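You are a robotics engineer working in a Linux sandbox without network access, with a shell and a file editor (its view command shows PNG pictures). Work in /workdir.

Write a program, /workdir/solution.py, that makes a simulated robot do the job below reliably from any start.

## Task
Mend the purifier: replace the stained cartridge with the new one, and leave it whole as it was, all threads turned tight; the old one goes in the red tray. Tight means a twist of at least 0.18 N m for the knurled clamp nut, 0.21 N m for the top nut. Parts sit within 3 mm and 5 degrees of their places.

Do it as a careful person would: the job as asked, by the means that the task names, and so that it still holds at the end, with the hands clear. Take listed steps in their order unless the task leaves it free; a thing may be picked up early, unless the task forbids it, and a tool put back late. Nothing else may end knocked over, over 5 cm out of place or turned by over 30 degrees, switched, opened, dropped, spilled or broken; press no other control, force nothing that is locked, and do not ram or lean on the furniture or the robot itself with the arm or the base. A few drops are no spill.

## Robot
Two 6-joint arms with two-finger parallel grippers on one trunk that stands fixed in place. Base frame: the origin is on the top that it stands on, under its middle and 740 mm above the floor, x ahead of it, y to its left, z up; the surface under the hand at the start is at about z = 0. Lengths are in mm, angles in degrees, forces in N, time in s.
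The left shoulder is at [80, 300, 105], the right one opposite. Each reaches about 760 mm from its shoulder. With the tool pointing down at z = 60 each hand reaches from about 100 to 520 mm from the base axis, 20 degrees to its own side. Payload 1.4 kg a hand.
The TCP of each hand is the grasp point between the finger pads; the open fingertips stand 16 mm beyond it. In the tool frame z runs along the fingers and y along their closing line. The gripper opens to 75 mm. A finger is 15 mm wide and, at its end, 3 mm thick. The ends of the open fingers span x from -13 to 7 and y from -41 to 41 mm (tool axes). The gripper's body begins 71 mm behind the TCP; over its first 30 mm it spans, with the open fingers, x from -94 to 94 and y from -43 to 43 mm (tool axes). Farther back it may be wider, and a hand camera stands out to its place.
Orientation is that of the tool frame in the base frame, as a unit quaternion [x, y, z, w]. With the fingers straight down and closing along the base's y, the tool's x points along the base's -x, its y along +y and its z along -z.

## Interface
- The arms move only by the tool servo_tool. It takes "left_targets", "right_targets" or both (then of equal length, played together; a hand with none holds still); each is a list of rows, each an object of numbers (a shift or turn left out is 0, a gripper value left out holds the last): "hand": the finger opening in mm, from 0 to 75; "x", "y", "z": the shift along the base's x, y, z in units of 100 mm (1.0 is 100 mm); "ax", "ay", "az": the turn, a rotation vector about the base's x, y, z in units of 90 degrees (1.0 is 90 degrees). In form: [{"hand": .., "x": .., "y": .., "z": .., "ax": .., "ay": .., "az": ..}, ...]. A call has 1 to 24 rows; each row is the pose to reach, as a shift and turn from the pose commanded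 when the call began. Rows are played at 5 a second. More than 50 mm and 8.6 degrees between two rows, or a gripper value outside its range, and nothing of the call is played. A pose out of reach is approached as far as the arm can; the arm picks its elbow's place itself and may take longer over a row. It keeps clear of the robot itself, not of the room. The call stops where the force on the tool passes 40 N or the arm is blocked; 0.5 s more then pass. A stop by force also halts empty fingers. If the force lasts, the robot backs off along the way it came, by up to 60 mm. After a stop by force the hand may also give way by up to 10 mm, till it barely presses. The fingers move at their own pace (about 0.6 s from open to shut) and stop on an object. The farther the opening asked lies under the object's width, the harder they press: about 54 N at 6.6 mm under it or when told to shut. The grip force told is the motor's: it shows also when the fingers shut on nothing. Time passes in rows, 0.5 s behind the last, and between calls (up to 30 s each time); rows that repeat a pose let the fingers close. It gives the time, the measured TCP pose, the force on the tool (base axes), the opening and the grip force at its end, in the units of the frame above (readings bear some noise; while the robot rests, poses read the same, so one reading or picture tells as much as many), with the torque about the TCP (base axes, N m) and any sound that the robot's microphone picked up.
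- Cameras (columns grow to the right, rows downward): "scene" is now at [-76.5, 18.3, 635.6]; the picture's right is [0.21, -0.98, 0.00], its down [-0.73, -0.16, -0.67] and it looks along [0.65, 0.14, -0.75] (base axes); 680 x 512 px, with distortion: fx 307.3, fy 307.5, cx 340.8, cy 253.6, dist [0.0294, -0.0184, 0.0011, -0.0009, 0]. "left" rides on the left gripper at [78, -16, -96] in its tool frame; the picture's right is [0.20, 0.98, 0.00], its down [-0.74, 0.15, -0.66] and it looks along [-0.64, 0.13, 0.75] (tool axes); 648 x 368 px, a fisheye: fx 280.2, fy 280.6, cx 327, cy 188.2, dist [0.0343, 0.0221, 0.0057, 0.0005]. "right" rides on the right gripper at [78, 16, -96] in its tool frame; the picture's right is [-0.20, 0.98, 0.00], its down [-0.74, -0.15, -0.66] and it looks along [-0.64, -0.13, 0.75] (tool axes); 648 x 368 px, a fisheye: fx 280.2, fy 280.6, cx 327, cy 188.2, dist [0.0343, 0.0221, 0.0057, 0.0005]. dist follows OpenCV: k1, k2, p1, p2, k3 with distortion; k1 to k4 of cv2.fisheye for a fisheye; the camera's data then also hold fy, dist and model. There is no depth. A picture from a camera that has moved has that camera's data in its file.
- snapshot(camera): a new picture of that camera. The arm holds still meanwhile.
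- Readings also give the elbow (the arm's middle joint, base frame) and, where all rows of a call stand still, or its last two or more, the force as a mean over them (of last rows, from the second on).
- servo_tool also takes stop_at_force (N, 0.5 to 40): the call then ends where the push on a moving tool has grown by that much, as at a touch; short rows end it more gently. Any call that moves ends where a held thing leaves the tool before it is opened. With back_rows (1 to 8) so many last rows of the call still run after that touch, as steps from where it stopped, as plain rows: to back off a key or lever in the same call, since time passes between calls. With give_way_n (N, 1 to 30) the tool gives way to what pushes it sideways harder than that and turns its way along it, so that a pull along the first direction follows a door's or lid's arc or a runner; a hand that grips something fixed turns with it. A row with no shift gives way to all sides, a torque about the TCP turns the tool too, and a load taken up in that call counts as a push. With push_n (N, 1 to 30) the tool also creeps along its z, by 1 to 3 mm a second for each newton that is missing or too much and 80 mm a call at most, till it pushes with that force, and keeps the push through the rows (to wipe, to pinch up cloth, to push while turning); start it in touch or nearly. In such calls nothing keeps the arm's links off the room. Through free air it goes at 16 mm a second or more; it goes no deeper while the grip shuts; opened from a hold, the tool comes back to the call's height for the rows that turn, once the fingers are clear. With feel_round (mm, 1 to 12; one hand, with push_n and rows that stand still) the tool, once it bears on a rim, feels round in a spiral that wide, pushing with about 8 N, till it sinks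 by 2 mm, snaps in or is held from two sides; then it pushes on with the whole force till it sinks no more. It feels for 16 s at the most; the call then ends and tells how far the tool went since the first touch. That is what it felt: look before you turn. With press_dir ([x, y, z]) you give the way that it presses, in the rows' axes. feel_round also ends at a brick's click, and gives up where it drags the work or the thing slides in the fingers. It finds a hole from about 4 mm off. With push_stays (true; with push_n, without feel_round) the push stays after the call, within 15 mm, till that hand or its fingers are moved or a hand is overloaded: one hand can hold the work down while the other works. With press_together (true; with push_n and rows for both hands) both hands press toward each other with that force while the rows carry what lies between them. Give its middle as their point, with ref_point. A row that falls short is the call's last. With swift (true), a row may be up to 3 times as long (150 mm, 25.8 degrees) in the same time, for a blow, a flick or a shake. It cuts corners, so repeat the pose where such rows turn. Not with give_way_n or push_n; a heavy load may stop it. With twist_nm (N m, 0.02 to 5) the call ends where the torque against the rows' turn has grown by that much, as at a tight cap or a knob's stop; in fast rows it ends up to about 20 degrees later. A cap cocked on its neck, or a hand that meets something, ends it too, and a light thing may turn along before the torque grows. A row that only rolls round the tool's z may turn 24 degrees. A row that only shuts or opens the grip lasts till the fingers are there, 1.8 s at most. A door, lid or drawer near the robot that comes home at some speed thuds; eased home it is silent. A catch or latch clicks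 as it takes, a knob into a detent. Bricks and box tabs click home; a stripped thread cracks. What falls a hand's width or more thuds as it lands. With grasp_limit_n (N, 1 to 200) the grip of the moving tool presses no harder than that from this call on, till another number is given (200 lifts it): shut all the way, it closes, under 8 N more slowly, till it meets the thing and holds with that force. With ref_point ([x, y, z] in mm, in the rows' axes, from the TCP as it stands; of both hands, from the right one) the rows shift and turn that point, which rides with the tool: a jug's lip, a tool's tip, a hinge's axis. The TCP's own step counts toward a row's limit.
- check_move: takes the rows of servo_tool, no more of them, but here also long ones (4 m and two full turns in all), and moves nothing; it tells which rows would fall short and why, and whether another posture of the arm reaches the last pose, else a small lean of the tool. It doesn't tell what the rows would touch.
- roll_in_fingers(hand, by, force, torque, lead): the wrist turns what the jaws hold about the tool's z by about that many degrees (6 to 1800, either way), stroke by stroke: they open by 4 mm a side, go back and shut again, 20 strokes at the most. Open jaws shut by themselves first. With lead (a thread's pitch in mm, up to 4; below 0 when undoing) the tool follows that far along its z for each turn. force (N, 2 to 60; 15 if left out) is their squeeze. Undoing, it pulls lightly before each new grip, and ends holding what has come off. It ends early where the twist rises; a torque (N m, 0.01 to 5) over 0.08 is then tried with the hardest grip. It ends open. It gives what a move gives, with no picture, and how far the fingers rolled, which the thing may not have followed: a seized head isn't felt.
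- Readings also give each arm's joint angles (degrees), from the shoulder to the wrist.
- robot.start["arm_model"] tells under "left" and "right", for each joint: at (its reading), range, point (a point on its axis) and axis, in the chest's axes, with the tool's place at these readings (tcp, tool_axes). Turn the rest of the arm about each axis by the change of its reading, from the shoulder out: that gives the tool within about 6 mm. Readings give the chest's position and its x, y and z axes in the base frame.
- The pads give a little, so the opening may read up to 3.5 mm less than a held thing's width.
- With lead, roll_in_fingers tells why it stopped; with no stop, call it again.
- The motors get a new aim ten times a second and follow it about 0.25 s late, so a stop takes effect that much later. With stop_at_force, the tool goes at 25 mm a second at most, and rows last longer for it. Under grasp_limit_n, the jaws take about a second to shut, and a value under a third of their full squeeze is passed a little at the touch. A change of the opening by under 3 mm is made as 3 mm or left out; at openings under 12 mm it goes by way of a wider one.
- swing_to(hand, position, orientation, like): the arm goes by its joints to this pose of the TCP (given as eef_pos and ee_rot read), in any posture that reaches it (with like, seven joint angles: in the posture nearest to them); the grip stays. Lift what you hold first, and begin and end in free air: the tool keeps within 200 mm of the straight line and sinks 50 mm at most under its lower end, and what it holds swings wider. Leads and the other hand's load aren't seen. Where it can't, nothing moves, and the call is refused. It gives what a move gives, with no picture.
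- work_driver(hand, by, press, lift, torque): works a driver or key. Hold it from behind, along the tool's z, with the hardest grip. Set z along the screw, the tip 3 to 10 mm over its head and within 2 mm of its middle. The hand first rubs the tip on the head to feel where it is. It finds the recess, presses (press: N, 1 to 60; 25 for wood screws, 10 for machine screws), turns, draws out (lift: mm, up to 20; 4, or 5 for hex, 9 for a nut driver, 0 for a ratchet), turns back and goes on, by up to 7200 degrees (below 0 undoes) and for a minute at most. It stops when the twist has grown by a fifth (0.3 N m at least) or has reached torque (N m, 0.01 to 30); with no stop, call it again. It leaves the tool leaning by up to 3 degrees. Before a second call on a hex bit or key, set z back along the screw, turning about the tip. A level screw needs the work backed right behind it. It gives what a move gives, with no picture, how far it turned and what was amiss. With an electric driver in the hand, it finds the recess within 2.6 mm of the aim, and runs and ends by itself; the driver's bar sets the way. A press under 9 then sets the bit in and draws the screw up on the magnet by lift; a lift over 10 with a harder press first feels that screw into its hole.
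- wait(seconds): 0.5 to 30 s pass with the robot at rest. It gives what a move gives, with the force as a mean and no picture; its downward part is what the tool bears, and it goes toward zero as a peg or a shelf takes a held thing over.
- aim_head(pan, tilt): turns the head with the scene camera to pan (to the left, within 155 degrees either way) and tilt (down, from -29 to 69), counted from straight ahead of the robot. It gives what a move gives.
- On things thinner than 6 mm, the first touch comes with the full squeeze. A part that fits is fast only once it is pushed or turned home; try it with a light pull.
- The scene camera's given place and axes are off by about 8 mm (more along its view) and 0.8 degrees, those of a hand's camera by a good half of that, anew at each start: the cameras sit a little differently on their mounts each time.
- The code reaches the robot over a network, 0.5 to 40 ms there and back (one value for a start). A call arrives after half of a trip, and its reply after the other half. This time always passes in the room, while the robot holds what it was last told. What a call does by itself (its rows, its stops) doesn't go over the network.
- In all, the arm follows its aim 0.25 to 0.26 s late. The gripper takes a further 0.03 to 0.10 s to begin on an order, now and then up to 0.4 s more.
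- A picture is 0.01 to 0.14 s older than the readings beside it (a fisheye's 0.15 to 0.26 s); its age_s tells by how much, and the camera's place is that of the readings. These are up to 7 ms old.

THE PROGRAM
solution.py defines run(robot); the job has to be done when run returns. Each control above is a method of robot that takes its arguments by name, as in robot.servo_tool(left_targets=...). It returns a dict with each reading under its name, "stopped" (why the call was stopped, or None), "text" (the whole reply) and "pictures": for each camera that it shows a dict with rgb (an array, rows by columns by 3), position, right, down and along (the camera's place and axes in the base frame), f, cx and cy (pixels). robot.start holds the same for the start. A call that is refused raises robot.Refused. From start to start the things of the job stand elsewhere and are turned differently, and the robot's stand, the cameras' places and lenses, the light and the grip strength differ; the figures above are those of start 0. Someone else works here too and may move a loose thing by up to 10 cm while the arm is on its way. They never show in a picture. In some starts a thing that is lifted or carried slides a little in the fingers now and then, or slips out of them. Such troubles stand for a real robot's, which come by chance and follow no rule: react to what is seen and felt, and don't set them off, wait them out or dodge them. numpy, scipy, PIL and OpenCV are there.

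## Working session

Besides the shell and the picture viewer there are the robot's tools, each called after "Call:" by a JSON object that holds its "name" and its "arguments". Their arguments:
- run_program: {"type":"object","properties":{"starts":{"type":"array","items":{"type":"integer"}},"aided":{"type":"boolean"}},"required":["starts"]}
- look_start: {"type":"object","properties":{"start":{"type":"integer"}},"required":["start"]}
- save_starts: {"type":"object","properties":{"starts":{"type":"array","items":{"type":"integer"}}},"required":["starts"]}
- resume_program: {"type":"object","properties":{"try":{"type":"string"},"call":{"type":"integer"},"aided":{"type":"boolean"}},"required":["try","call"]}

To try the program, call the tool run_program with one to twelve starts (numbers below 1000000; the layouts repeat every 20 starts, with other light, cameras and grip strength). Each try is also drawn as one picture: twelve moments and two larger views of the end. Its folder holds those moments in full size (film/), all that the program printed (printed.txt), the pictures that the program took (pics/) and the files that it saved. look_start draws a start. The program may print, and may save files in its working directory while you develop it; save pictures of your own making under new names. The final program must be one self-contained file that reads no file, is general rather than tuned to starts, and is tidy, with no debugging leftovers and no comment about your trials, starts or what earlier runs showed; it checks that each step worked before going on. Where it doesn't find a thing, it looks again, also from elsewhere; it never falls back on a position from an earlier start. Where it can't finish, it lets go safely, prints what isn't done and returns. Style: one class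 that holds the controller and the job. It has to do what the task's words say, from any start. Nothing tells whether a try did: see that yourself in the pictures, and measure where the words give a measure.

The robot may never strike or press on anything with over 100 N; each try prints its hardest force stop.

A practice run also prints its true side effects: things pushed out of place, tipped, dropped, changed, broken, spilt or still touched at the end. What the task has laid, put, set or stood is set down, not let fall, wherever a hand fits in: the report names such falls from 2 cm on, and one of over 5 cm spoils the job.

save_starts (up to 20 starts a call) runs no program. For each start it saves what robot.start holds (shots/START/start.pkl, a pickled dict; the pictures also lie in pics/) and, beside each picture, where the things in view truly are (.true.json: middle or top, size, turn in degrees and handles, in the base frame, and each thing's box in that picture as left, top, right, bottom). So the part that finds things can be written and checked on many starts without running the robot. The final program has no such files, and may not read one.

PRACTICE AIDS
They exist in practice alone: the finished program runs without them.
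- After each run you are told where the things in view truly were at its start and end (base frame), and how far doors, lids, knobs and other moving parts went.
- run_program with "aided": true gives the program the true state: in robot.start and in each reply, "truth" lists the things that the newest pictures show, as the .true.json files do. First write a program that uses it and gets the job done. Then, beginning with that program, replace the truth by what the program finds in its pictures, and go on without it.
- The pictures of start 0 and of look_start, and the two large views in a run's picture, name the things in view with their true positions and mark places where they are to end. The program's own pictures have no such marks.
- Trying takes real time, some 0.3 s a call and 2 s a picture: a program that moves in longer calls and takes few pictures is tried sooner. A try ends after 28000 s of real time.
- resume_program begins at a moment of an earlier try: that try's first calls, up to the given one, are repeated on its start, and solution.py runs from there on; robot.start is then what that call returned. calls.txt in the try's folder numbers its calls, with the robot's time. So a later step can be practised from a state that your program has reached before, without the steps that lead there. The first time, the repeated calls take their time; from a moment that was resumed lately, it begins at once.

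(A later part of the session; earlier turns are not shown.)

View /workdir/pics/m0.png

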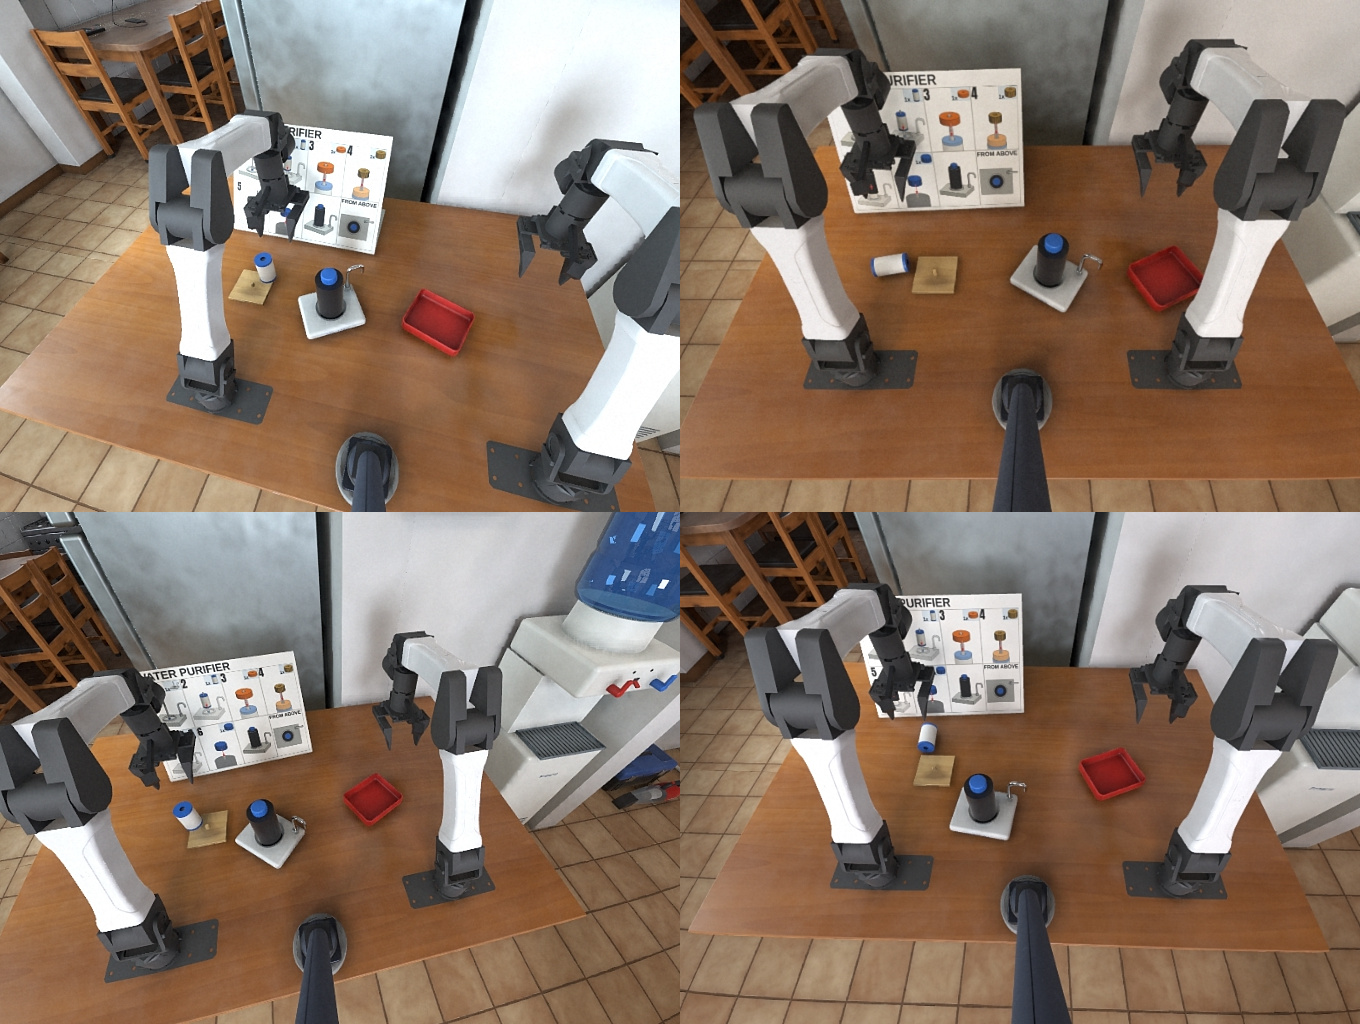

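View /workdir/pics/m4.png

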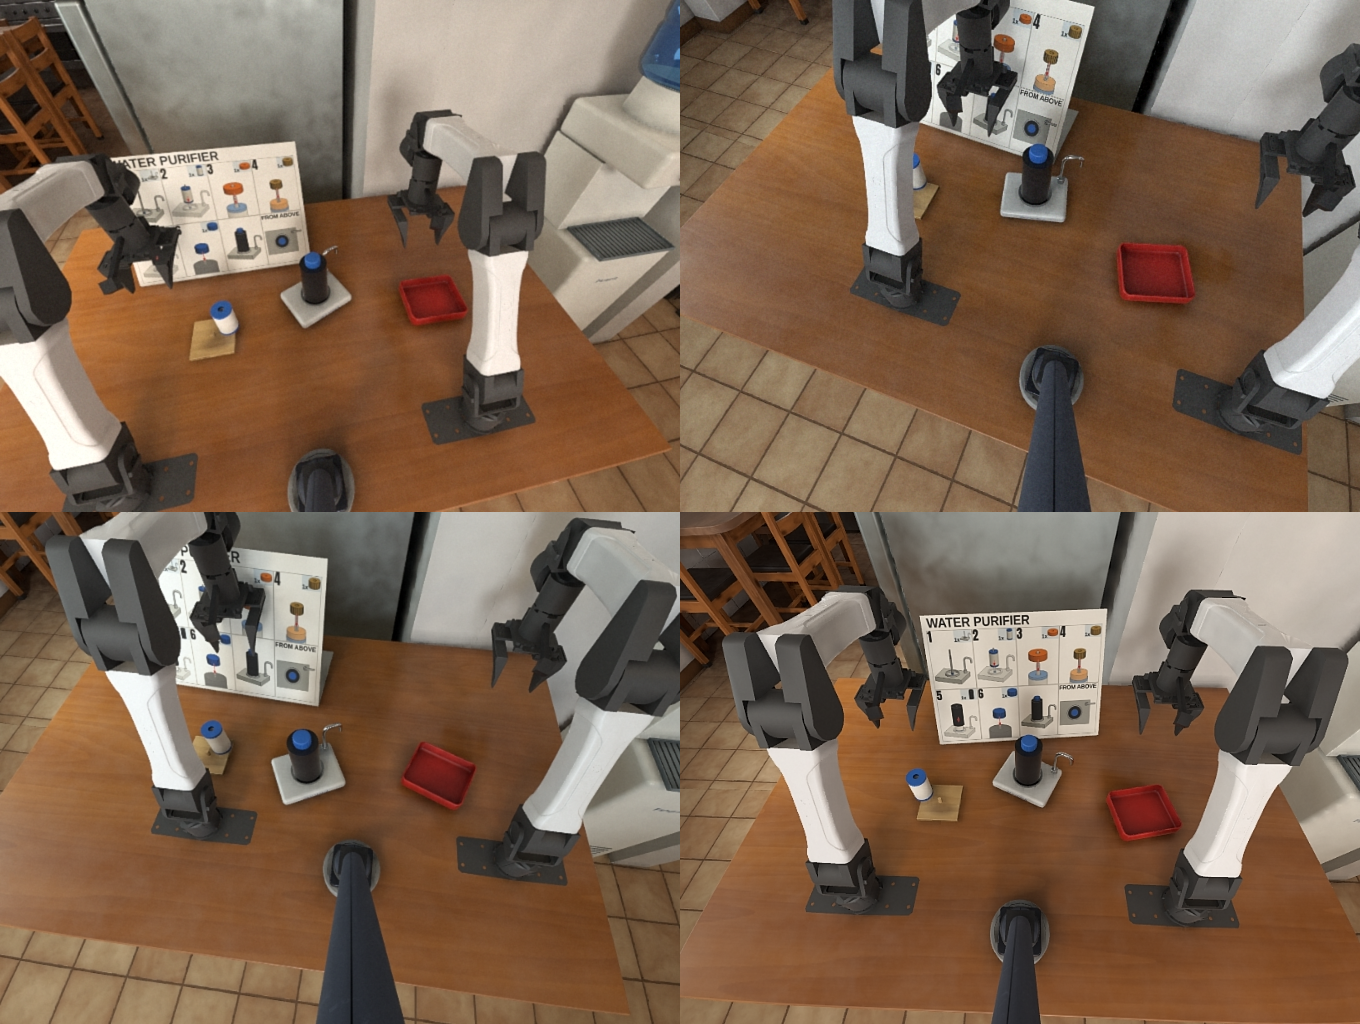

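View /workdir/pics/m8.png

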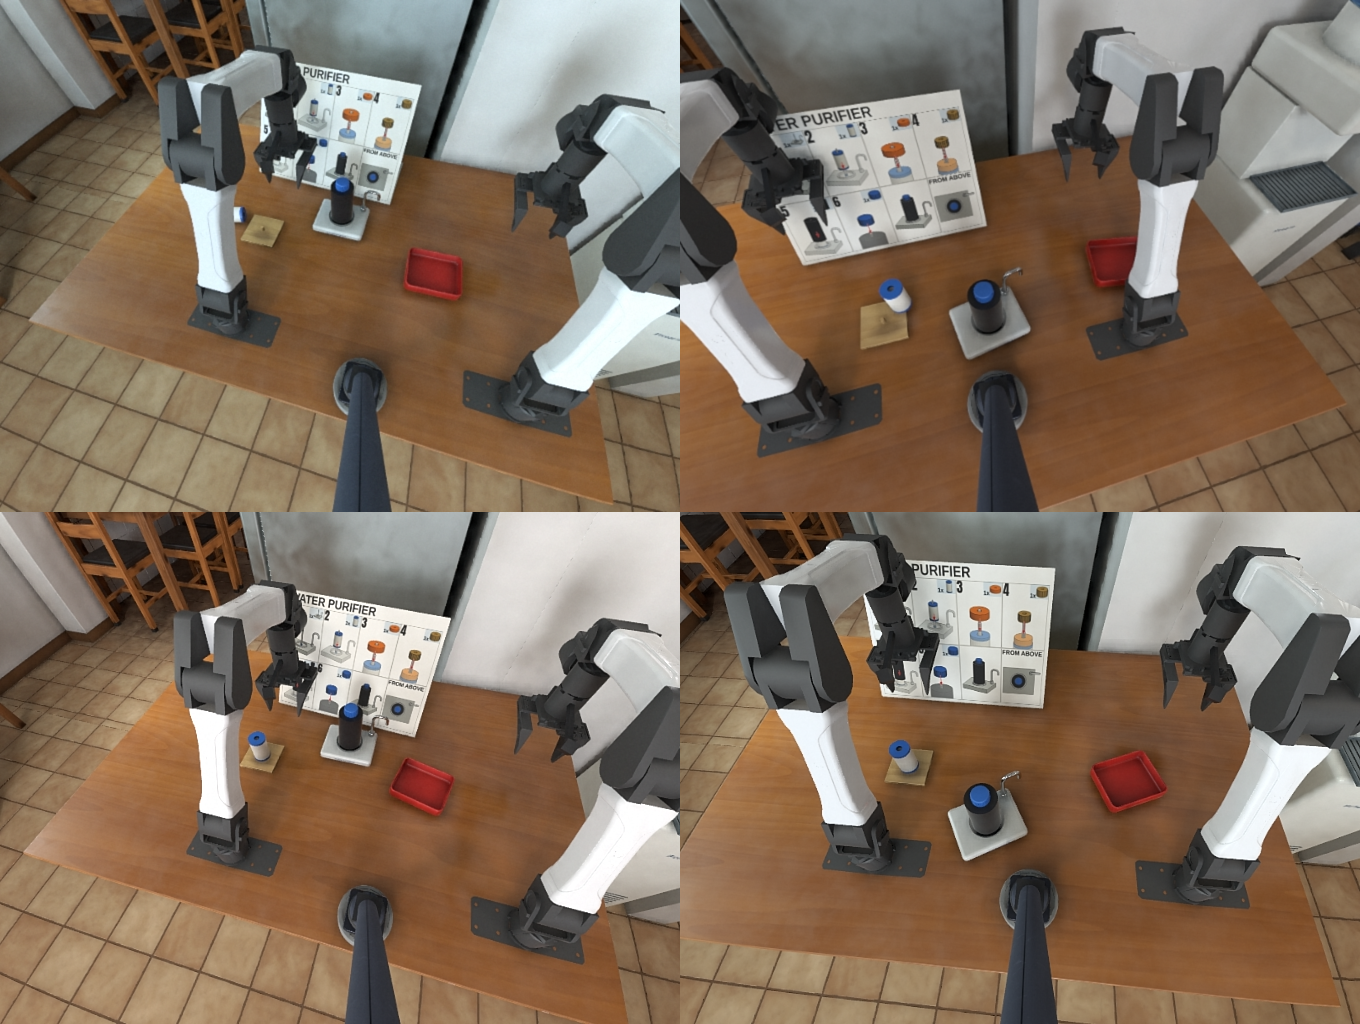

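View /workdir/pics/m16.png

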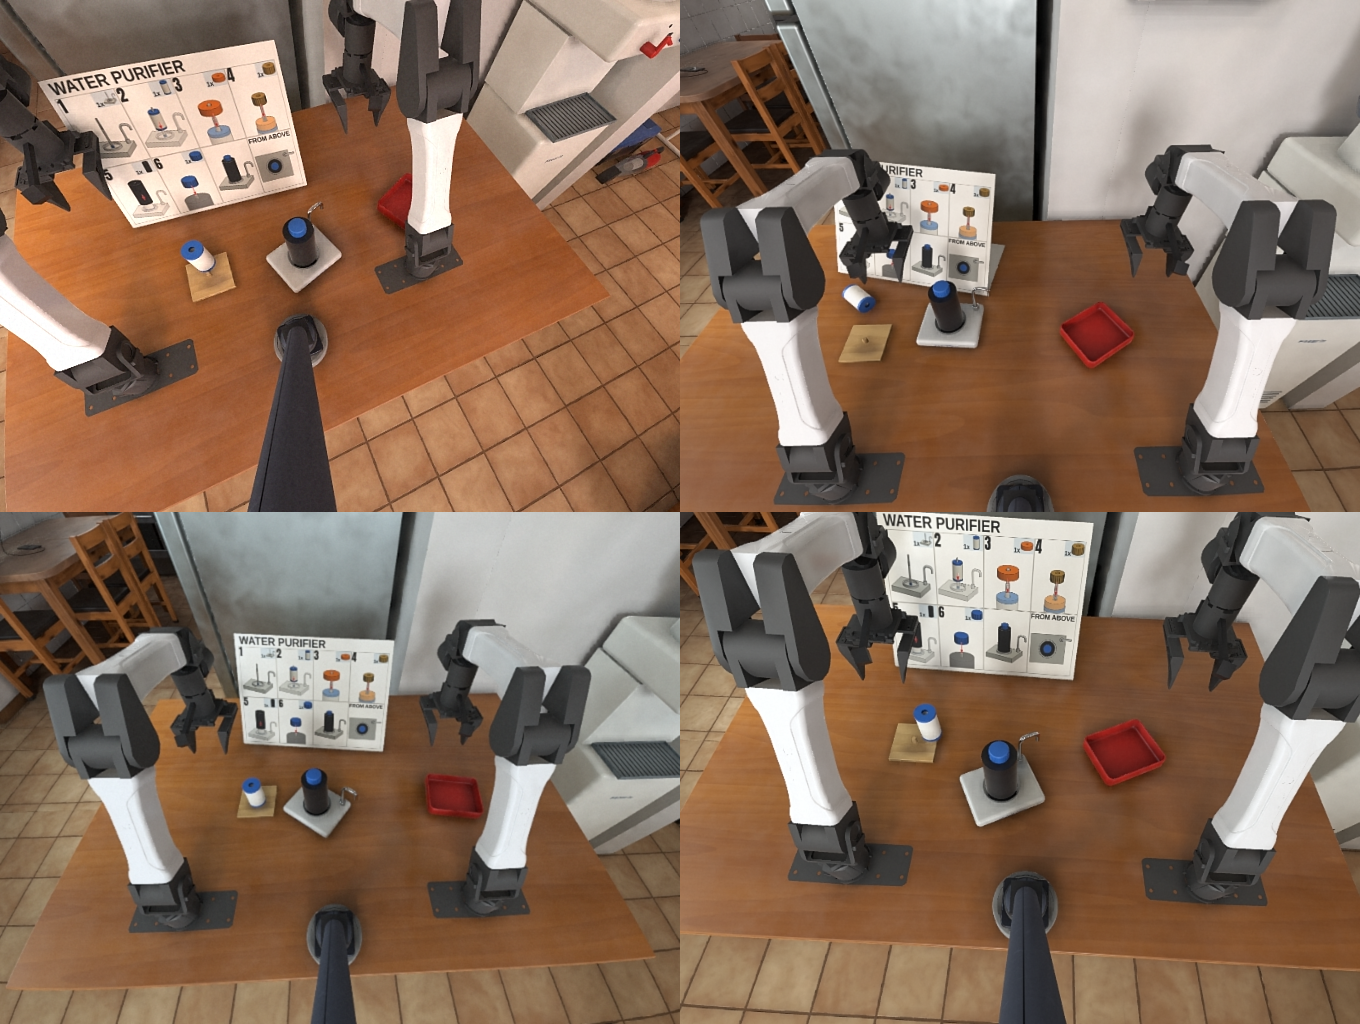

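```bash
mkdir -p /workdir/dev; cd /workdir; cat > dev/base.py <<'EOF'
import numpy as np, cv2, pickle, time
from scipy.spatial.transform import Rotation as Rot
np.set_printoptions(precision=2, suppress=True, linewidth=160)

def down(yaw=0.0):
    return Rot.from_euler('z', yaw, degrees=True) * Rot.from_quat([0, 1, 0, 0])

class X:
    def __init__(s, robot):
        s.r = robot; s.last = robot.start; s.n = 0; s.log=[]
    def pos(s, h): return np.array(s.last[h + '_eef_pos'], float)
    def rot(s, h): return Rot.from_quat(s.last[h + '_ee_rot'])
    def call(s, name, **k):
        t=time.time()
        r = getattr(s.r, name)(**k)
        if 'left_eef_pos' in r: s.last = r
        s.log.append((name,k,{a:b for a,b in r.items() if a!='pictures'}))
        return r
    def show(s, h, tag=''):
        l=s.last
        print(tag, 't', l['clock'], h, s.pos(h), 'rv', (s.rot(h)*down().inv()).as_rotvec(degrees=True), 'F', l[h+'_ft_force'], 'T', l[h+'_ft_torque'], 'w', l[h+'_gripper_width'], 'g', l[h+'_grip_force'], 'q', l[h+'_joint angles'], 'stop', l['stopped'])
    def rel(s, h, d=(0,0,0), rv=(0,0,0), hand=None, step=30, astep=8, hold=0, **k):
        d=np.array(d,float); rv=np.array(rv,float)
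        n=max(1,int(np.ceil(max(np.linalg.norm(d)/step, np.linalg.norm(rv)/astep))))
        calls=int(np.ceil(n/(24-hold))); n=int(np.ceil(n/calls))
        for c in range(calls):
            rows=[]
            for i in list(range(1,n+1))+[n]*hold:
                f=i/n/calls
                row=dict(x=d[0]*f/100,y=d[1]*f/100,z=d[2]*f/100,ax=rv[0]*f/90,ay=rv[1]*f/90,az=rv[2]*f/90)
                if hand is not None: row['hand']=hand
                rows.append({a:float(b) for a,b in row.items()})
            r=s.call('servo_tool', **{h+'_targets':rows}, **k)
            if r['stopped']: break
        return r
    def goto(s, h, p=None, R=None, it=1, **k):
        for i in range(it):
            d=np.zeros(3) if p is None else np.array(p,float)-s.pos(h)
            rv=np.zeros(3) if R is None else (R*s.rot(h).inv()).as_rotvec(degrees=True)
            r=s.rel(h,d,rv,**k)
        return r
    def snap(s, cam, tag=None):
        r=s.call('snapshot', camera=cam)
        p=r['pictures'][cam]
        if tag:
            pickle.dump(dict(pic=p, reply={a:b for a,b in r.items() if a!='pictures'}, last={a:b for a,b in s.last.items() if a!='pictures'}), open(f'{tag}.pkl','wb'))
        return p
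EOF
cat > dev/e1.py <<'EOF'
def run(robot):
    x=X(robot)
    print(robot.start.get('truth'))
    h='left'
    r=x.goto(h,[400,297,250]); print(r['text']); print(r.keys())
    for p,pitch in (([450,250,250],-30),([480,150,230],-30),([470,30,230],-30),([450,-80,230],-30),([450,-80,130],-30),([470,150,130],-30)):
        if p[2]<200 and p[1]<0: continue
        R=Rot.from_euler('y',pitch,degrees=True)*down(-12)
        if p[2]<200:
            x.goto(h,[450,150,230],R)
        r=x.goto(h,p,R); x.show(h)
        x.snap(h)
    print(x.last['text'])
    print(x.last.get('truth'))
EOF
cat dev/base.py dev/e1.py > solution.py
```

```text
(no output)
```

Call:
{"name": "run_program", "arguments": {"starts": [18], "aided": true}}

```text
start 18: the program ran to its end; ended at 9 s after 12 calls; force stops 0; side effects: none; picture: runs/003_start18/film.png
truly, at the start (base frame, mm): purifier foot middle [275.0, 26.0, 72.0], turned -126.0 degrees; new cartridge middle [310.0, 190.0, 43.0], turned -90.0 degrees; purifier housing middle [282.0, 36.0, 79.0], turned -126.0 degrees; top nut middle [282.0, 36.0, 143.0], turned -126.0 degrees; scrap top [301.0, -314.0, 4.0], turned -99.0 degrees; red tray middle [301.0, -314.0, 15.0], turned -99.0 degrees; spare board middle [310.0, 190.0, 10.0], turned -90.0 degrees; purifier leaflet middle [588.0, 41.0, 133.0], turned -96.0 degrees
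truly, at the end (base frame, mm): purifier foot middle [275.0, 26.0, 72.0], turned -126.0 degrees; new cartridge middle [310.0, 190.0, 43.0], turned -90.0 degrees; purifier housing middle [282.0, 36.0, 79.0], turned -126.0 degrees; top nut middle [282.0, 36.0, 143.0], turned -126.0 degrees; scrap top [301.0, -314.0, 4.0], turned -99.0 degrees; red tray middle [301.0, -314.0, 15.0], turned -99.0 degrees; purifier leaflet middle [588.0, 41.0, 133.0], turned -96.0 degrees; spare board middle [310.0, 190.0, 10.0], turned -90.0 degrees
.8 234.8] rv [  3.37 -30.56 -11.85] F [-2.8, 1.4, -3.6] T [-0.01, -0.04, 0.03] w 75.0 g 0.1 q [22.8, 30.2, 0.0, 42.1, 79.1, 101.5, 7.8] stop None
 t 5.2 left [487.3  94.1 231.2] rv [  2.09 -32.46 -11.4 ] F [3.6, -1.0, -0.2] T [-0.06, -0.14, -0.03] w 75.0 g 0.0 q [29.4, 41.6, 0.0, 23.8, 85.0, 104.2, 13.9] stop None
 t 6.1 left [481.9  86.1 231.3] rv [  2.21 -32.57 -11.52] F [2.9, -1.8, 1.5] T [-0.08, -0.08, 0.0] w 75.0 g 0.1 q [30.8, 41.4, 0.0, 24.1, 85.2, 105.1, 15.0] stop None
 t 8.6 left [469.9 150.7 128.8] rv [  3.48 -29.61 -11.96] F [-0.2, -0.6, 1.3] T [0.01, 0.04, 0.0] w 75.0 g 0.0 q [23.7, 20.4, 0.0, 81.6, 50.5, 101.9, 8.6] stop None
clock: 8.6
left_eef_pos: [469.9, 150.7, 128.8]
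left_ee_rot: [0.103, 0.961, 0.03, 0.255]
left_ft_force: [-0.2, -0.6, 1.3]
left_ft_torque: [0.01, 0.04, 0.0]
left_gripper_width: 75.0
left_grip_force: 0.0
left_joint angles: [23.7, 20.4, 0.0, 81.6, 50.5, 101.9, 8.6]
left_elbow: [163.0, 255.0, 352.3]
right_eef_pos: [398.4, -297.0, 120.5]
right_ee_rot: [0.001, 1.0, 0.002, -0.014]
right_ft_force: [-0.2, -0.2, -1.2]
right_ft_torque: [0.01, 0.0, 0.0]
right_gripper_width: 75.0
right_grip_force: 0.1
right_joint angles: [0.3, 26.3, 0.0, 73.4, 81.9, 89.8, 0.4]
right_elbow: [197.0, -299.0, 341.8]
left joints allow a turn about the tool's z of: [130.0, -110.0]
chest position: [-0.1, 0.0, 104.8]
chest axes: [[1.0, 0.0, 0.0], [0.0, 1.0, 0.0], [0.0, 0.0, 1.0]]
head pan, tilt: [-1.8, 51.1]
[{'name': 'purifier foot', 'centre': [275.0, 26.0, 72.0], 'size': [160.0, 110.0, 144.0], 'yaw': -126.0, 'tilt': 0, 'foot_top_z': [0.0, 144.0]}, {'name': 'new cartridge', 'centre': [310.0, 190.0, 43.0], 'size': [42.0, 42.0, 70.0], 'yaw': -90.0, 'tilt': 0, 'foot_top_z': [8.0, 78.0]}, {'name': 'purifier housing', 'centre': [282.0, 36.0, 79.0], 'size': [58.0, 58.0, 110.0], 'yaw': -126.0, 'tilt': 0, 'foot_top_z': [24.0, 134.0]}, {'name': 'top nut', 'centre': [282.0, 36.0, 143.0], 'size': [32.0, 32.0, 18.0], 'yaw': -126.0, 'tilt': 0, 'foot_top_z': [134.0, 152.0]}, {'name': 'scrap', 'top': [301.0, -314.0, 4.0], 'size': [124.0, 104.0], 'yaw': -99.0}, {'name': 'red tray', 'centre': [301.0, -314.0, 15.0], 'size': [130.0, 110.0, 30.0], 'yaw': -99.0, 'tilt': 0, 'foot_top_z': [0.0, 30.0]}, {'name': 'purifier leaflet', 'centre': [588.0, 41.0, 133.0], 'size': [420.0, 193.0, 265.0], 'yaw': -96.0, 'tilt': 0, 'foot_top_z': [0.0, 265.0]}, {'name': 'spare board', 'centre': [310.0, 190.0, 10.0], 'size': [90.0, 90.0, 20.0], 'yaw': -90.0, 'tilt': 0, 'foot_top_z': [0.0, 20.0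]}]
```

```bash
cd /workdir/runs/003_start18; ls -R . | head -60; cat calls.txt | cut -c1-200; cut -c1-300 printed.txt | head -40
```

```text
.:
calls.txt
film
film.png
pics
printed.txt
solution.py

./film:
00_0s.png
01_0s.png
02_0s.png
03_5s.png
04_5s.png
05_5s.png
06_5s.png
07_5s.png
08_5s.png
09_9s.png
10_9s.png
11_9s.png

./pics:
000_left.json
000_left.png
000_right.json
000_right.png
000_scene.json
000_scene.png
003_left.json
003_left.png
005_left.json
005_left.png
008_left.json
008_left.png
010_left.json
010_left.png
013_left.json
013_left.png
1 0.9 s servo_tool
2 2.5 s servo_tool
3 2.5 s snapshot
4 3.9 s servo_tool
5 3.9 s snapshot
6 5.2 s servo_tool
7 5.2 s snapshot
8 6.1 s servo_tool
9 6.1 s snapshot
10 7.3 s servo_tool
11 8.6 s servo_tool
12 8.7 s snapshot
[{'name': 'purifier foot', 'centre': [275.0, 26.0, 72.0], 'size': [160.0, 110.0, 144.0], 'yaw': -126.0, 'tilt': 0, 'foot_top_z': [0.0, 144.0]}, {'name': 'new cartridge', 'centre': [310.0, 190.0, 43.0], 'size': [42.0, 42.0, 70.0], 'yaw': -90.0, 'tilt': 0, 'foot_top_z': [8.0, 78.0]}, {'name': 'purifie
clock: 0.9
left_eef_pos: [398.2, 296.2, 148.5]
left_ee_rot: [0.0, 1.0, -0.001, -0.008]
left_ft_force: [-1.8, 0.2, -1.1]
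left_ft_torque: [-0.02, 0.04, -0.02]
left_gripper_width: 75.0
left_grip_force: 0.2
left_joint angles: [0.5, 26.6, 0.0, 66.4, 87.9, 89.9, 0.5]
left_elbow: [197.8, 298.9, 341.1]
left hand out of reach, approached as far as the arm can: row 2 (row 2: joint 4 at its end (1 is at the shoulder); short by 19.0 mm and 0.0 degrees)
right_eef_pos: [398.4, -297.0, 120.5]
right_ee_rot: [0.001, 1.0, 0.002, -0.014]
right_ft_force: [-0.3, -0.4, -0.4]
right_ft_torque: [-0.01, 0.0, 0.0]
right_gripper_width: 75.0
right_grip_force: 0.1
right_joint angles: [0.3, 26.4, 0.0, 73.4, 81.9, 89.8, 0.4]
right_elbow: [197.0, -299.0, 341.8]
left joints allow a turn about the tool's z of: [120.0, -120.0]
chest position: [-0.1, 0.0, 104.8]
chest axes: [[1.0, 0.0, 0.0], [0.0, 1.0, 0.0], [0.0, 0.0, 1.0]]
head pan, tilt: [-1.8, 51.1]
dict_keys(['stopped', 'text', 'clock', 'left_eef_pos', 'left_ee_rot', 'left_ft_force', 'left_ft_torque', 'left_gripper_width', 'left_grip_force', 'left_joint angles', 'left_elbow', 'left hand out of reach, approached as far as the arm can', 'right_eef_pos', 'right_ee_rot', 'right_ft_force', 'right_f
 t 2.5 left [452.7 250.2 248.5] rv [  2.67 -29.62 -11.61] F [-1.5, 0.2, -1.6] T [-0.06, -0.06, -0.01] w 75.0 g 0.1 q [9.4, 16.4, 0.0, 58.9, 75.3, 94.3, -3.6] stop None
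 t 3.9 left [479.6 152.8 234.8] rv [  3.37 -30.56 -11.85] F [-2.8, 1.4, -3.6] T [-0.01, -0.04, 0.03] w 75.0 g 0.1 q [22.8, 30.2, 0.0, 42.1, 79.1, 101.5, 7.8] stop None
 t 5.2 left [487.3  94.1 231.2] rv [  2.09 -32.46 -11.4 ] F [3.6, -1.0, -0.2] T [-0.06, -0.14, -0.03] w 75.0 g 0.0 q [29.4, 41.6, 0.0, 23.8, 85.0, 104.2, 13.9] stop None
 t 6.1 left [481.9  86.1 231.3] rv [  2.21 -32.57 -11.52] F [2.9, -1.8, 1.5] T [-0.08, -0.08, 0.0] w 75.0 g 0.1 q [30.8, 41.4, 0.0, 24.1, 85.2, 105.1, 15.0] stop None
 t 8.6 left [469.9 150.7 128.8] rv [  3.48 -29.61 -11.96] F [-0.2, -0.6, 1.3] T [0.01, 0.04, 0.0] w 75.0 g 0.0 q [23.7, 20.4, 0.0, 81.6, 50.5, 101.9, 8.6] stop None
clock: 8.6
left_eef_pos: [469.9, 150.7, 128.8]
left_ee_rot: [0.103, 0.961, 0.03, 0.255]
left_ft_force: [-0.2, -0.6, 1.3]
left_ft_torque: [0.01, 0.04, 0.0]
left_gripper_width: 75.0
left_grip_force: 0.0
left_joint angles: [23.7, 20.4, 0.0, 81.6, 50.5, 101.9, 8.6]
left_elbow: [163.0, 255.0, 352.3]
right_eef_pos: [398.4, -297.0, 120.5]
right_ee_rot: [0.001, 1.0, 0.002, -0.014]
```

View /workdir/runs/003_start18/film.png

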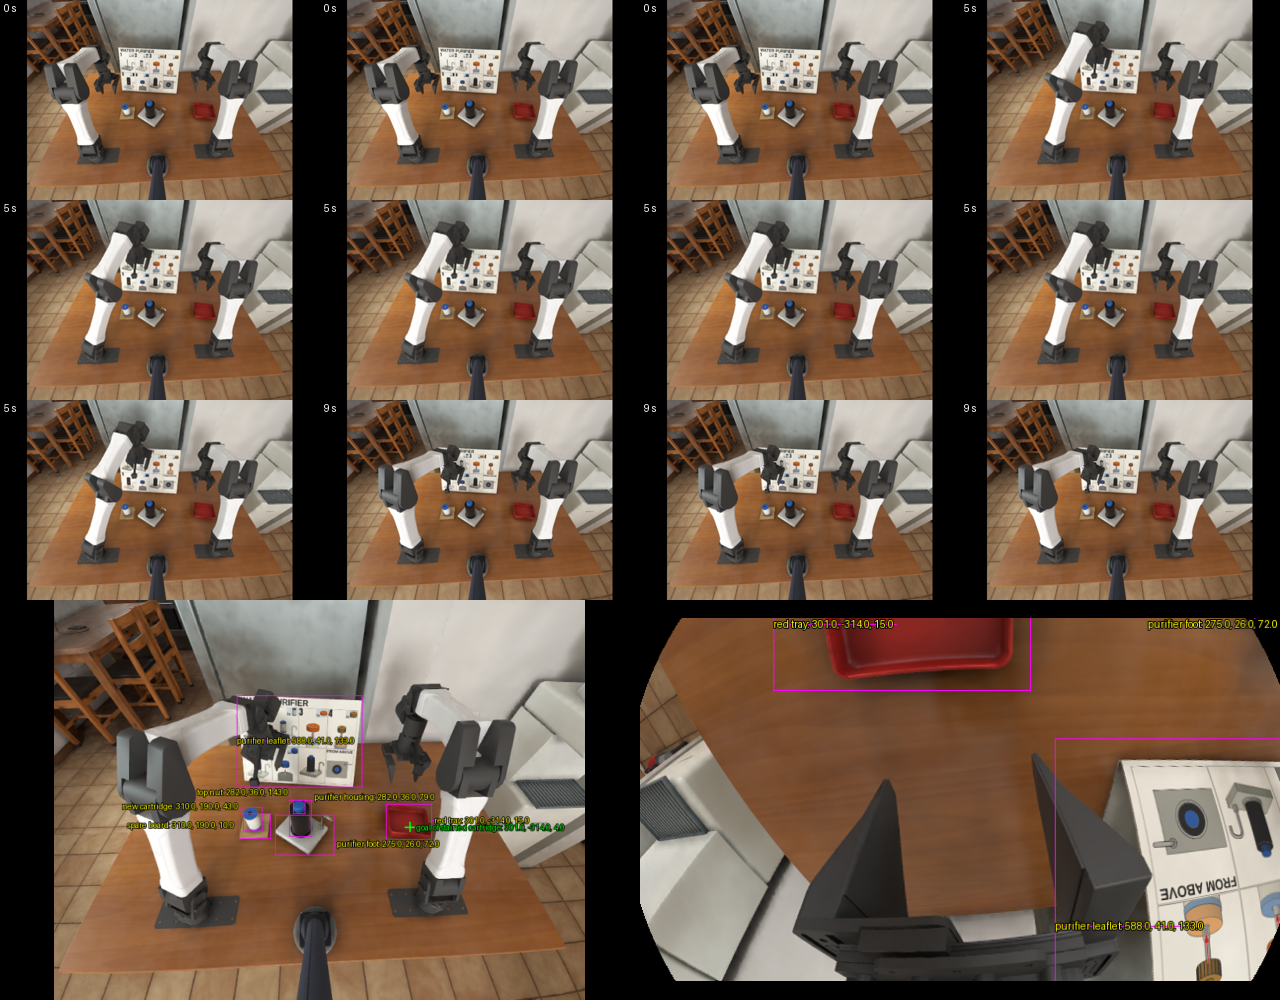

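```bash
cd /workdir/runs/003_start18; python3 -c "
import cv2,numpy as np
ims=[cv2.imread(f'pics/{s:03d}_left.png')[::-1,::-1] for s in (5,8,10,13)]
cv2.imwrite('/workdir/pics/a.png',np.vstack([np.hstack(ims[:2]),np.hstack(ims[2:])]))
"
```

```text
(no output)
```

View /workdir/pics/a.png

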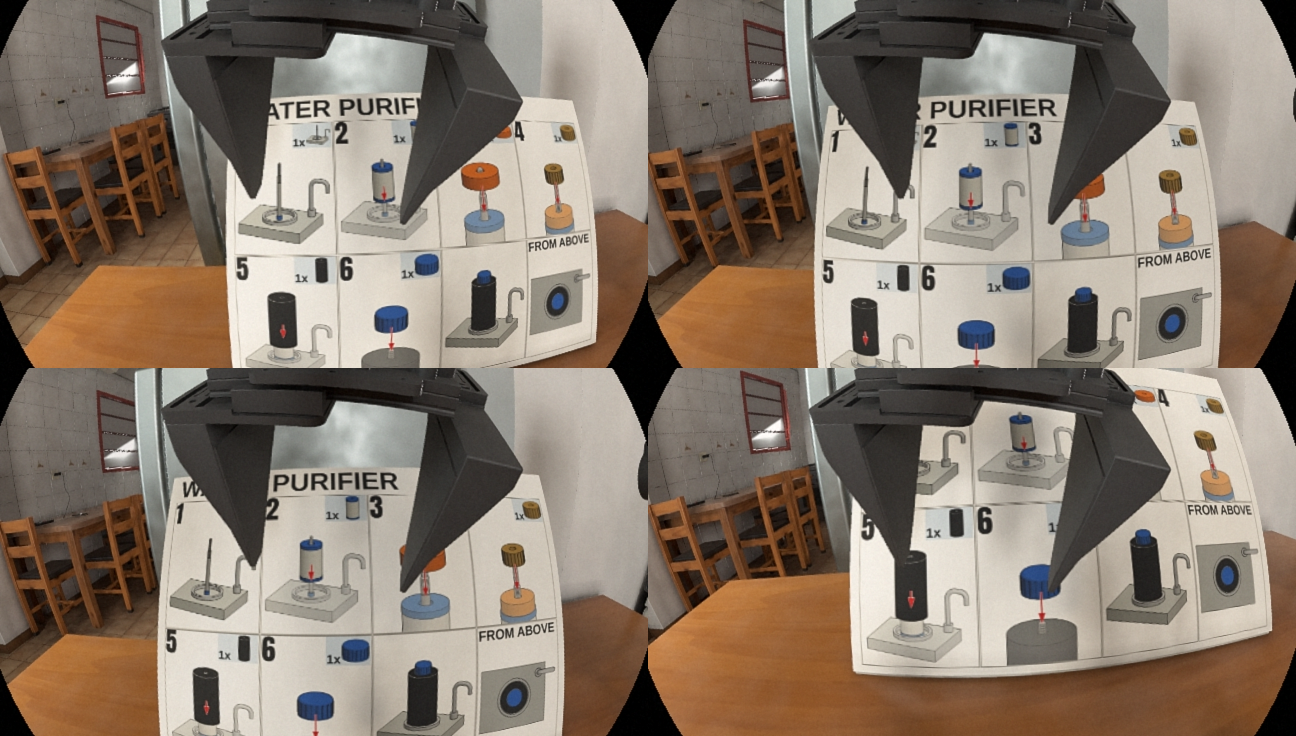

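```bash
cd /workdir/runs/003_start18; python3 -c "
import cv2,numpy as np
a=cv2.imread('pics/010_left.png')[::-1,::-1][130:368,160:570]
b=cv2.imread('pics/013_left.png')[::-1,::-1][110:310,200:630]
a=cv2.resize(a,None,fx=3,fy=3,interpolation=cv2.INTER_CUBIC);b=cv2.resize(b,None,fx=3,fy=3,interpolation=cv2.INTER_CUBIC)
cv2.imwrite('/workdir/pics/a.png',np.vstack([a[:430,:1230],b[:,:1230]]))
"
```

```text
(no output)
```

View /workdir/pics/a.png

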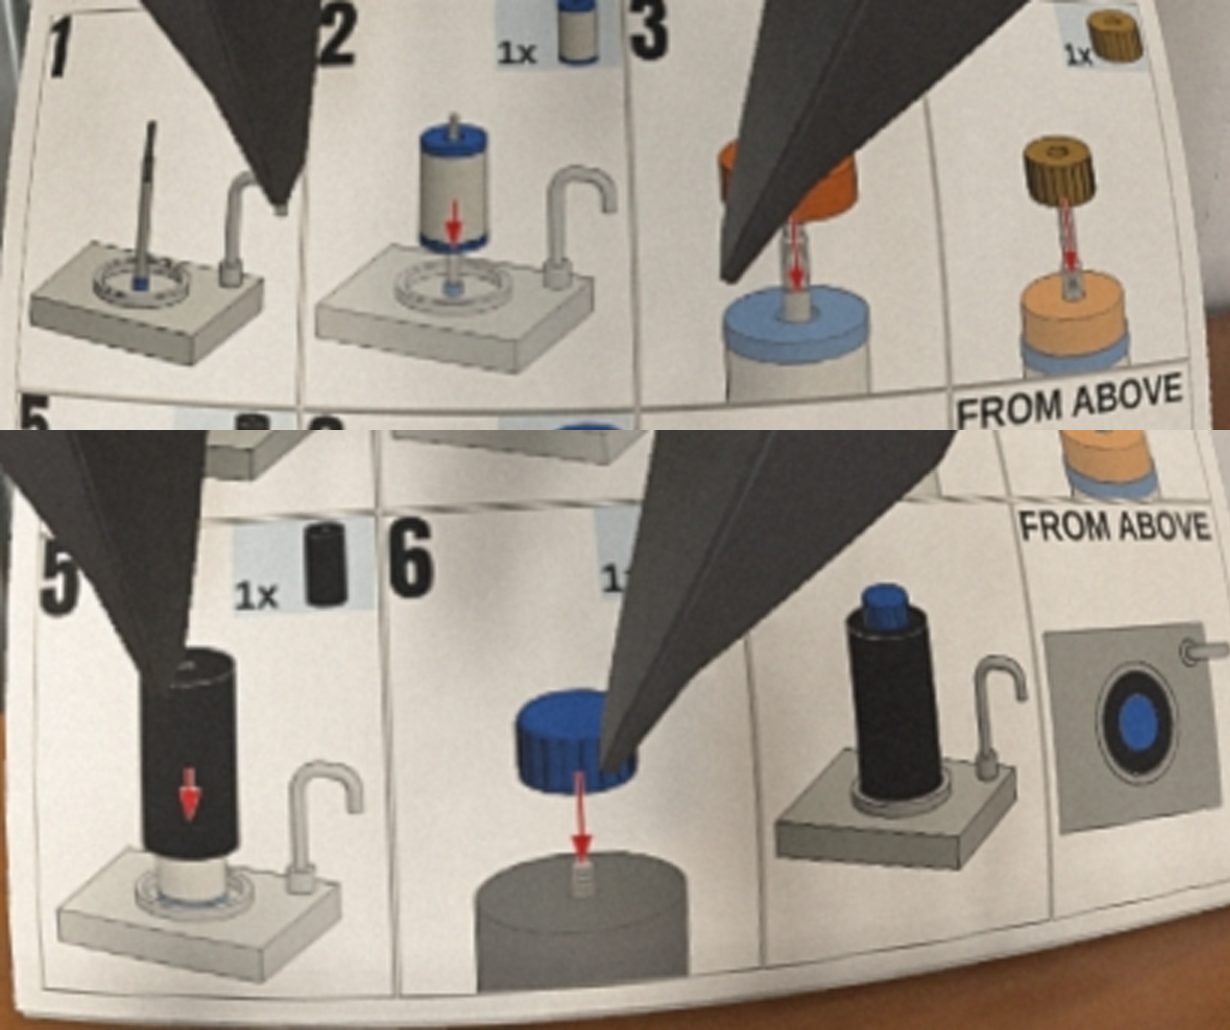

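```bash
cd /workdir; cat > dev/kin.py <<'EOF'
import numpy as np, pickle
from scipy.spatial.transform import Rotation as Rot
from scipy.optimize import least_squares
np.set_printoptions(precision=2, suppress=True, linewidth=160)
class Arm:
    def __init__(s, start, h):
        m=start['arm_model'][h]; k=[0,1,3,4,5,6]
        s.at=np.array(m['at'])[k]; s.rng=np.array(m['range'])[k]
        c=np.array(start['chest position'])
        s.pt=np.array(m['point'])[k]+c; s.ax=np.array(m['axis'])[k]; s.ax/=np.linalg.norm(s.ax,axis=1)[:,None]
        s.tcp=np.array(m['tcp'])+c; s.R0=Rot.from_matrix(np.array(m['tool_axes']).T).as_matrix()
    def fk(s,q,full=False):
        R=np.eye(3); t=np.zeros(3); P=[];A=[]
        for i in range(6):
            P.append(R@s.pt[i]+t); A.append(R@s.ax[i])
            Ri=Rot.from_rotvec(s.ax[i]*np.radians(q[i]-s.at[i])).as_matrix()
            t=t+R@(s.pt[i]-Ri@s.pt[i]); R=R@Ri
        if full: return R@s.tcp+t, R@s.R0, np.array(P), np.array(A)
        return R@s.tcp+t, R@s.R0
    def ik(s,p,Rm,q0=None,it=60):
        q=np.array(s.at if q0 is None else q0,float)
        for i in range(it):
            t,R,P,A=s.fk(q,True)
            e=np.r_[p-t,200*Rot.from_matrix(Rm@R.T).as_rotvec()]
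            if np.linalg.norm(e)<0.01: break
            J=np.vstack([np.cross(A,t-P).T,200*A.T])
            dq=np.degrees(np.linalg.solve(J.T@J+25*np.eye(6),J.T@e))
            q+=dq*min(1,20/np.abs(dq).max())
        ok=np.linalg.norm(e)<0.5
        margin=np.min(np.minimum(q-s.rng[:,0],s.rng[:,1]-q))
        return q,(margin if ok else -99)
def down(yaw=0.0):
    return Rot.from_euler('z', yaw, degrees=True) * Rot.from_quat([0, 1, 0, 0])
if __name__=='__main__':
    st=pickle.load(open('/workdir/shots/0/start.pkl','rb'))
    a=Arm(st,'left')
    print(a.fk([23.7,20.4,81.6,50.5,101.9,8.6]))
    for pitch in (0,5,10,15,20,30,45,60,75,90):
        out=[]
        for r in (150,200,250,300,350,400,450,500,550,600):
            ok=[]
            q=None
            for z in range(0,420,10):
                R=(Rot.from_euler('y',-pitch,degrees=True)*down()).as_matrix()
                q,m=a.ik(np.array([60+r,300,z]),R,q if q is not None and m>-50 else None)
                if m>0: ok.append(z)
            out.append(f'{r}:{min(ok)}-{max(ok)}' if ok else f'{r}:--')
        print(pitch,'  '.join(out))
EOF
python3 dev/kin.py
```

```text
(array([470.01, 150.38, 128.88]), array([[-0.85,  0.18,  0.5 ],
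       [ 0.21,  0.98,  0.01],
       [-0.48,  0.11, -0.87]]))
0 150:0-160  200:0-170  250:0-170  300:0-160  350:0-140  400:0-110  450:0-50  500:--  550:--  600:--
5 150:0-180  200:0-190  250:0-190  300:0-190  350:0-170  400:0-140  450:0-90  500:--  550:--  600:--
10 150:0-190  200:0-210  250:0-210  300:0-210  350:0-190  400:0-170  450:0-120  500:0-40  550:--  600:--
15 150:0-210  200:0-230  250:0-230  300:0-230  350:0-220  400:0-200  450:0-160  500:0-90  550:--  600:--
20 150:0-220  200:0-240  250:0-250  300:0-250  350:0-250  400:0-220  450:0-190  500:0-130  550:0-30  600:--
30 150:0-260  200:0-290  250:0-300  300:0-300  350:0-300  400:0-280  450:0-250  500:0-200  550:0-130  600:0-10
45 150:0-330  200:0-360  250:0-370  300:0-370  350:0-370  400:0-350  450:0-330  500:0-290  550:0-240  600:0-170
60 150:100-410  200:40-410  250:20-410  300:0-410  350:0-410  400:0-410  450:0-400  500:0-370  550:0-330  600:0-280
75 150:200-410  200:130-410  250:90-410  300:70-410  350:0-410  400:0-410  450:0-410  500:0-410  550:0-410  600:0-370
90 150:280-410  200:220-410  250:150-410  300:140-410  350:90-410  400:80-410  450:60-410  500:20-410  550:0-410  600:0-410
```

```bash
cd /workdir; cat >> dev/base.py <<'EOF'

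def tool(az, pitch):
    return Rot.from_euler('z', az, degrees=True) * Rot.from_euler('y', -pitch, degrees=True) * Rot.from_quat([0, 1, 0, 0])
def truth(r, name):
    for t in r.get('truth', []):
        if t['name'] == name: return t
BASE={'left':np.array([60,300.]),'right':np.array([60,-300.])}
def azim(h,p):
    d=np.array(p[:2])-BASE[h]; return np.degrees(np.arctan2(d[1],d[0]))
EOF
cat > dev/e2.py <<'EOF'
def run(robot):
    x=X(robot)
    c=np.array(truth(robot.start,'top nut')['centre']); c[2]=0
    h='left'
    x.goto(h,[380,297,230],tool(0,30)); x.show(h)
    x.goto('right',[380,-297,230],tool(0,30)); x.show('right')
    az=azim(h,c); u=np.array([np.cos(np.radians(az)),np.sin(np.radians(az)),0])
    k=0
    for back,z,daz,pitch in ((60,230,0,25),(0,220,0,25),(0,190,0,25),(0,190,40,25),(0,190,-40,25),(0,190,0,25),(0,180,0,10),(0,190,0,40),(60,150,0,30),(90,110,0,30),(60,200,0,30)):
        x.goto(h,c-back*u+[0,0,z],tool(az+daz,pitch),hold=2); x.show(h)
        x.goto(h,c-back*u+[0,0,z],tool(az+daz,pitch),hold=2); x.show(h)
        print('   want',c-back*u+[0,0,z],(tool(az+daz,pitch)*down().inv()).as_rotvec(degrees=True))
        x.snap(h,f'v{k}'); k+=1
    for w in (60,45,30,15,0):
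        x.rel(h,hand=w,hold=4); x.snap(h,f'w{w}'); x.show(h)
    x.snap('scene','s0')
EOF
cat dev/base.py dev/e2.py > solution.py
```

```text
(no output)
```

Call:
{"name": "run_program", "arguments": {"starts": [0], "aided": true}}

```text
start 0: the program ran to its end; ended at 44 s after 46 calls; force stops 0; side effects: none; picture: runs/004_start0/film.png
truly, at the start (base frame, mm): purifier foot middle [288.0, 121.0, 72.0], turned -60.0 degrees; new cartridge middle [345.0, 313.0, 43.0], turned 16.0 degrees; purifier housing middle [282.0, 131.0, 79.0], turned -60.0 degrees; top nut middle [282.0, 131.0, 143.0], turned -60.0 degrees; scrap top [306.0, -109.0, 4.0], turned -112.0 degrees; spare board middle [310.0, 340.0, 10.0], turned -90.0 degrees; purifier leaflet middle [584.0, 268.0, 133.0], turned -92.0 degrees; red tray middle [306.0, -109.0, 15.0], turned -112.0 degrees
truly, at the end (base frame, mm): purifier foot middle [288.0, 121.0, 72.0], turned -60.0 degrees; new cartridge middle [345.0, 313.0, 43.0], turned 16.0 degrees; purifier housing middle [282.0, 131.0, 79.0], turned -60.0 degrees; top nut middle [282.0, 131.0, 143.0], turned -60.0 degrees; scrap top [306.0, -109.0, 4.0], turned -112.0 degrees; spare board middle [310.0, 340.0, 10.0], turned -90.0 degrees; red tray middle [306.0, -109.0, 15.0], turned -112.0 degrees; purifier leaflet middle [584.0, 268.0, 133.0], turned -92.0 degrees
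7.3, 3.2, 0.0, 87.7, 79.1, 90.1, -0.1] stop None
   want [282. 131. 180.] [ -3.25  -9.64 -37.18]
 t 26.0 left [282.6 130.4 190. ] rv [-13.32 -38.43 -35.45] F [-1.6, 0.9, -1.2] T [-0.01, 0.0, 0.01] w 75.0 g 0.0 q [37.1, -23.9, 0.0, 114.8, 49.1, 89.7, 0.2] stop None
 t 27.1 left [281.7 130.4 190.6] rv [-13.32 -38.53 -35.55] F [-0.7, -0.4, -0.6] T [0.01, 0.02, 0.04] w 75.0 g 0.0 q [37.2, -24.1, 0.0, 114.9, 49.1, 89.7, 0.2] stop None
   want [282. 131. 190.] [-13.01 -38.56 -35.73]
 t 28.7 left [234.7 166.9 150.7] rv [ -9.55 -29.37 -36.8 ] F [-0.3, 0.3, 0.4] T [0.0, -0.03, -0.05] w 75.0 g 0.0 q [37.6, -29.9, 0.0, 123.0, 56.5, 90.4, -0.1] stop None
 t 29.8 left [233.9 168.1 148.5] rv [ -9.67 -28.65 -36.43] F [1.0, -1.4, 0.6] T [-0.02, -0.03, -0.01] w 75.0 g 0.0 q [37.1, -29.7, 0.0, 123.2, 56.7, 89.8, -0.1] stop None
   want [234.26 167.34 150.  ] [ -9.76 -28.92 -36.41]
 t 31.1 left [210.4 184.9 110.7] rv [ -9.67 -28.54 -36.44] F [1.0, -0.4, 0.5] T [-0.02, 0.04, -0.02] w 75.0 g 0.0 q [37.4, -37.8, 0.0, 135.3, 52.9, 90.0, 0.1] stop None
 t 32.3 left [209.5 186.2 109.9] rv [ -9.79 -29.13 -36.44] F [1.1, 0.0, 0.7] T [0.02, 0.02, -0.02] w 75.0 g 0.1 q [37.3, -38.8, 0.0, 136.0, 52.6, 90.0, 0.0] stop None
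   want [210.39 185.51 110.  ] [ -9.76 -28.92 -36.41]
 t 34.0 left [235.  167.3 198.1] rv [ -9.9  -29.24 -36.43] F [0.3, 0.2, -0.5] T [-0.01, -0.02, 0.0] w 75.0 g 0.1 q [37.1, -27.1, 0.0, 110.5, 66.2, 89.8, -0.3] stop None
 t 35.1 left [235.  167.  200.7] rv [ -9.78 -28.64 -36.06] F [0.0, 0.4, -1.3] T [0.02, 0.0, -0.01] w 75.0 g 0.1 q [37.3, -26.3, 0.0, 109.3, 67.3, 90.0, 0.4] stop None
   want [234.26 167.34 200.  ] [ -9.76 -28.92 -36.41]
 t 36.9 left [235.2 167.1 200.8] rv [ -9.78 -28.64 -35.95] F [0.7, 0.4, -1.1] T [0.02, -0.01, -0.02] w 60.0 g 0.0 q [37.2, -26.3, 0.0, 109.3, 67.3, 90.0, 0.3] stop None
 t 38.6 left [234.8 167.1 200.8] rv [ -9.66 -28.64 -36.06] F [0.0, 1.1, -0.4] T [0.02, 0.0, 0.01] w 45.0 g 0.1 q [37.2, -26.3, 0.0, 109.3, 67.4, 90.0, 0.4] stop None
 t 40.2 left [234.9 167.1 200.8] rv [ -9.67 -28.65 -35.95] F [-0.2, -0.4, -0.9] T [-0.03, 0.01, 0.0] w 30.0 g 0.0 q [37.2, -26.3, 0.0, 109.3, 67.4, 90.0, 0.4] stop None
 t 42.0 left [234.9 167.2 200.9] rv [ -9.67 -28.65 -35.95] F [-1.1, -0.4, -1.1] T [-0.03, -0.01, 0.0] w 15.0 g 0.0 q [37.2, -26.3, 0.0, 109.2, 67.4, 90.0, 0.4] stop None
 t 43.7 left [235.  167.3 200.9] rv [ -9.79 -28.54 -36.32] F [-0.4, 0.2, 0.1] T [-0.02, -0.01, -0.01] w 0.0 g 41.4 q [37.1, -26.3, 0.0, 109.2, 67.4, 89.9, 0.0] stop None
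```

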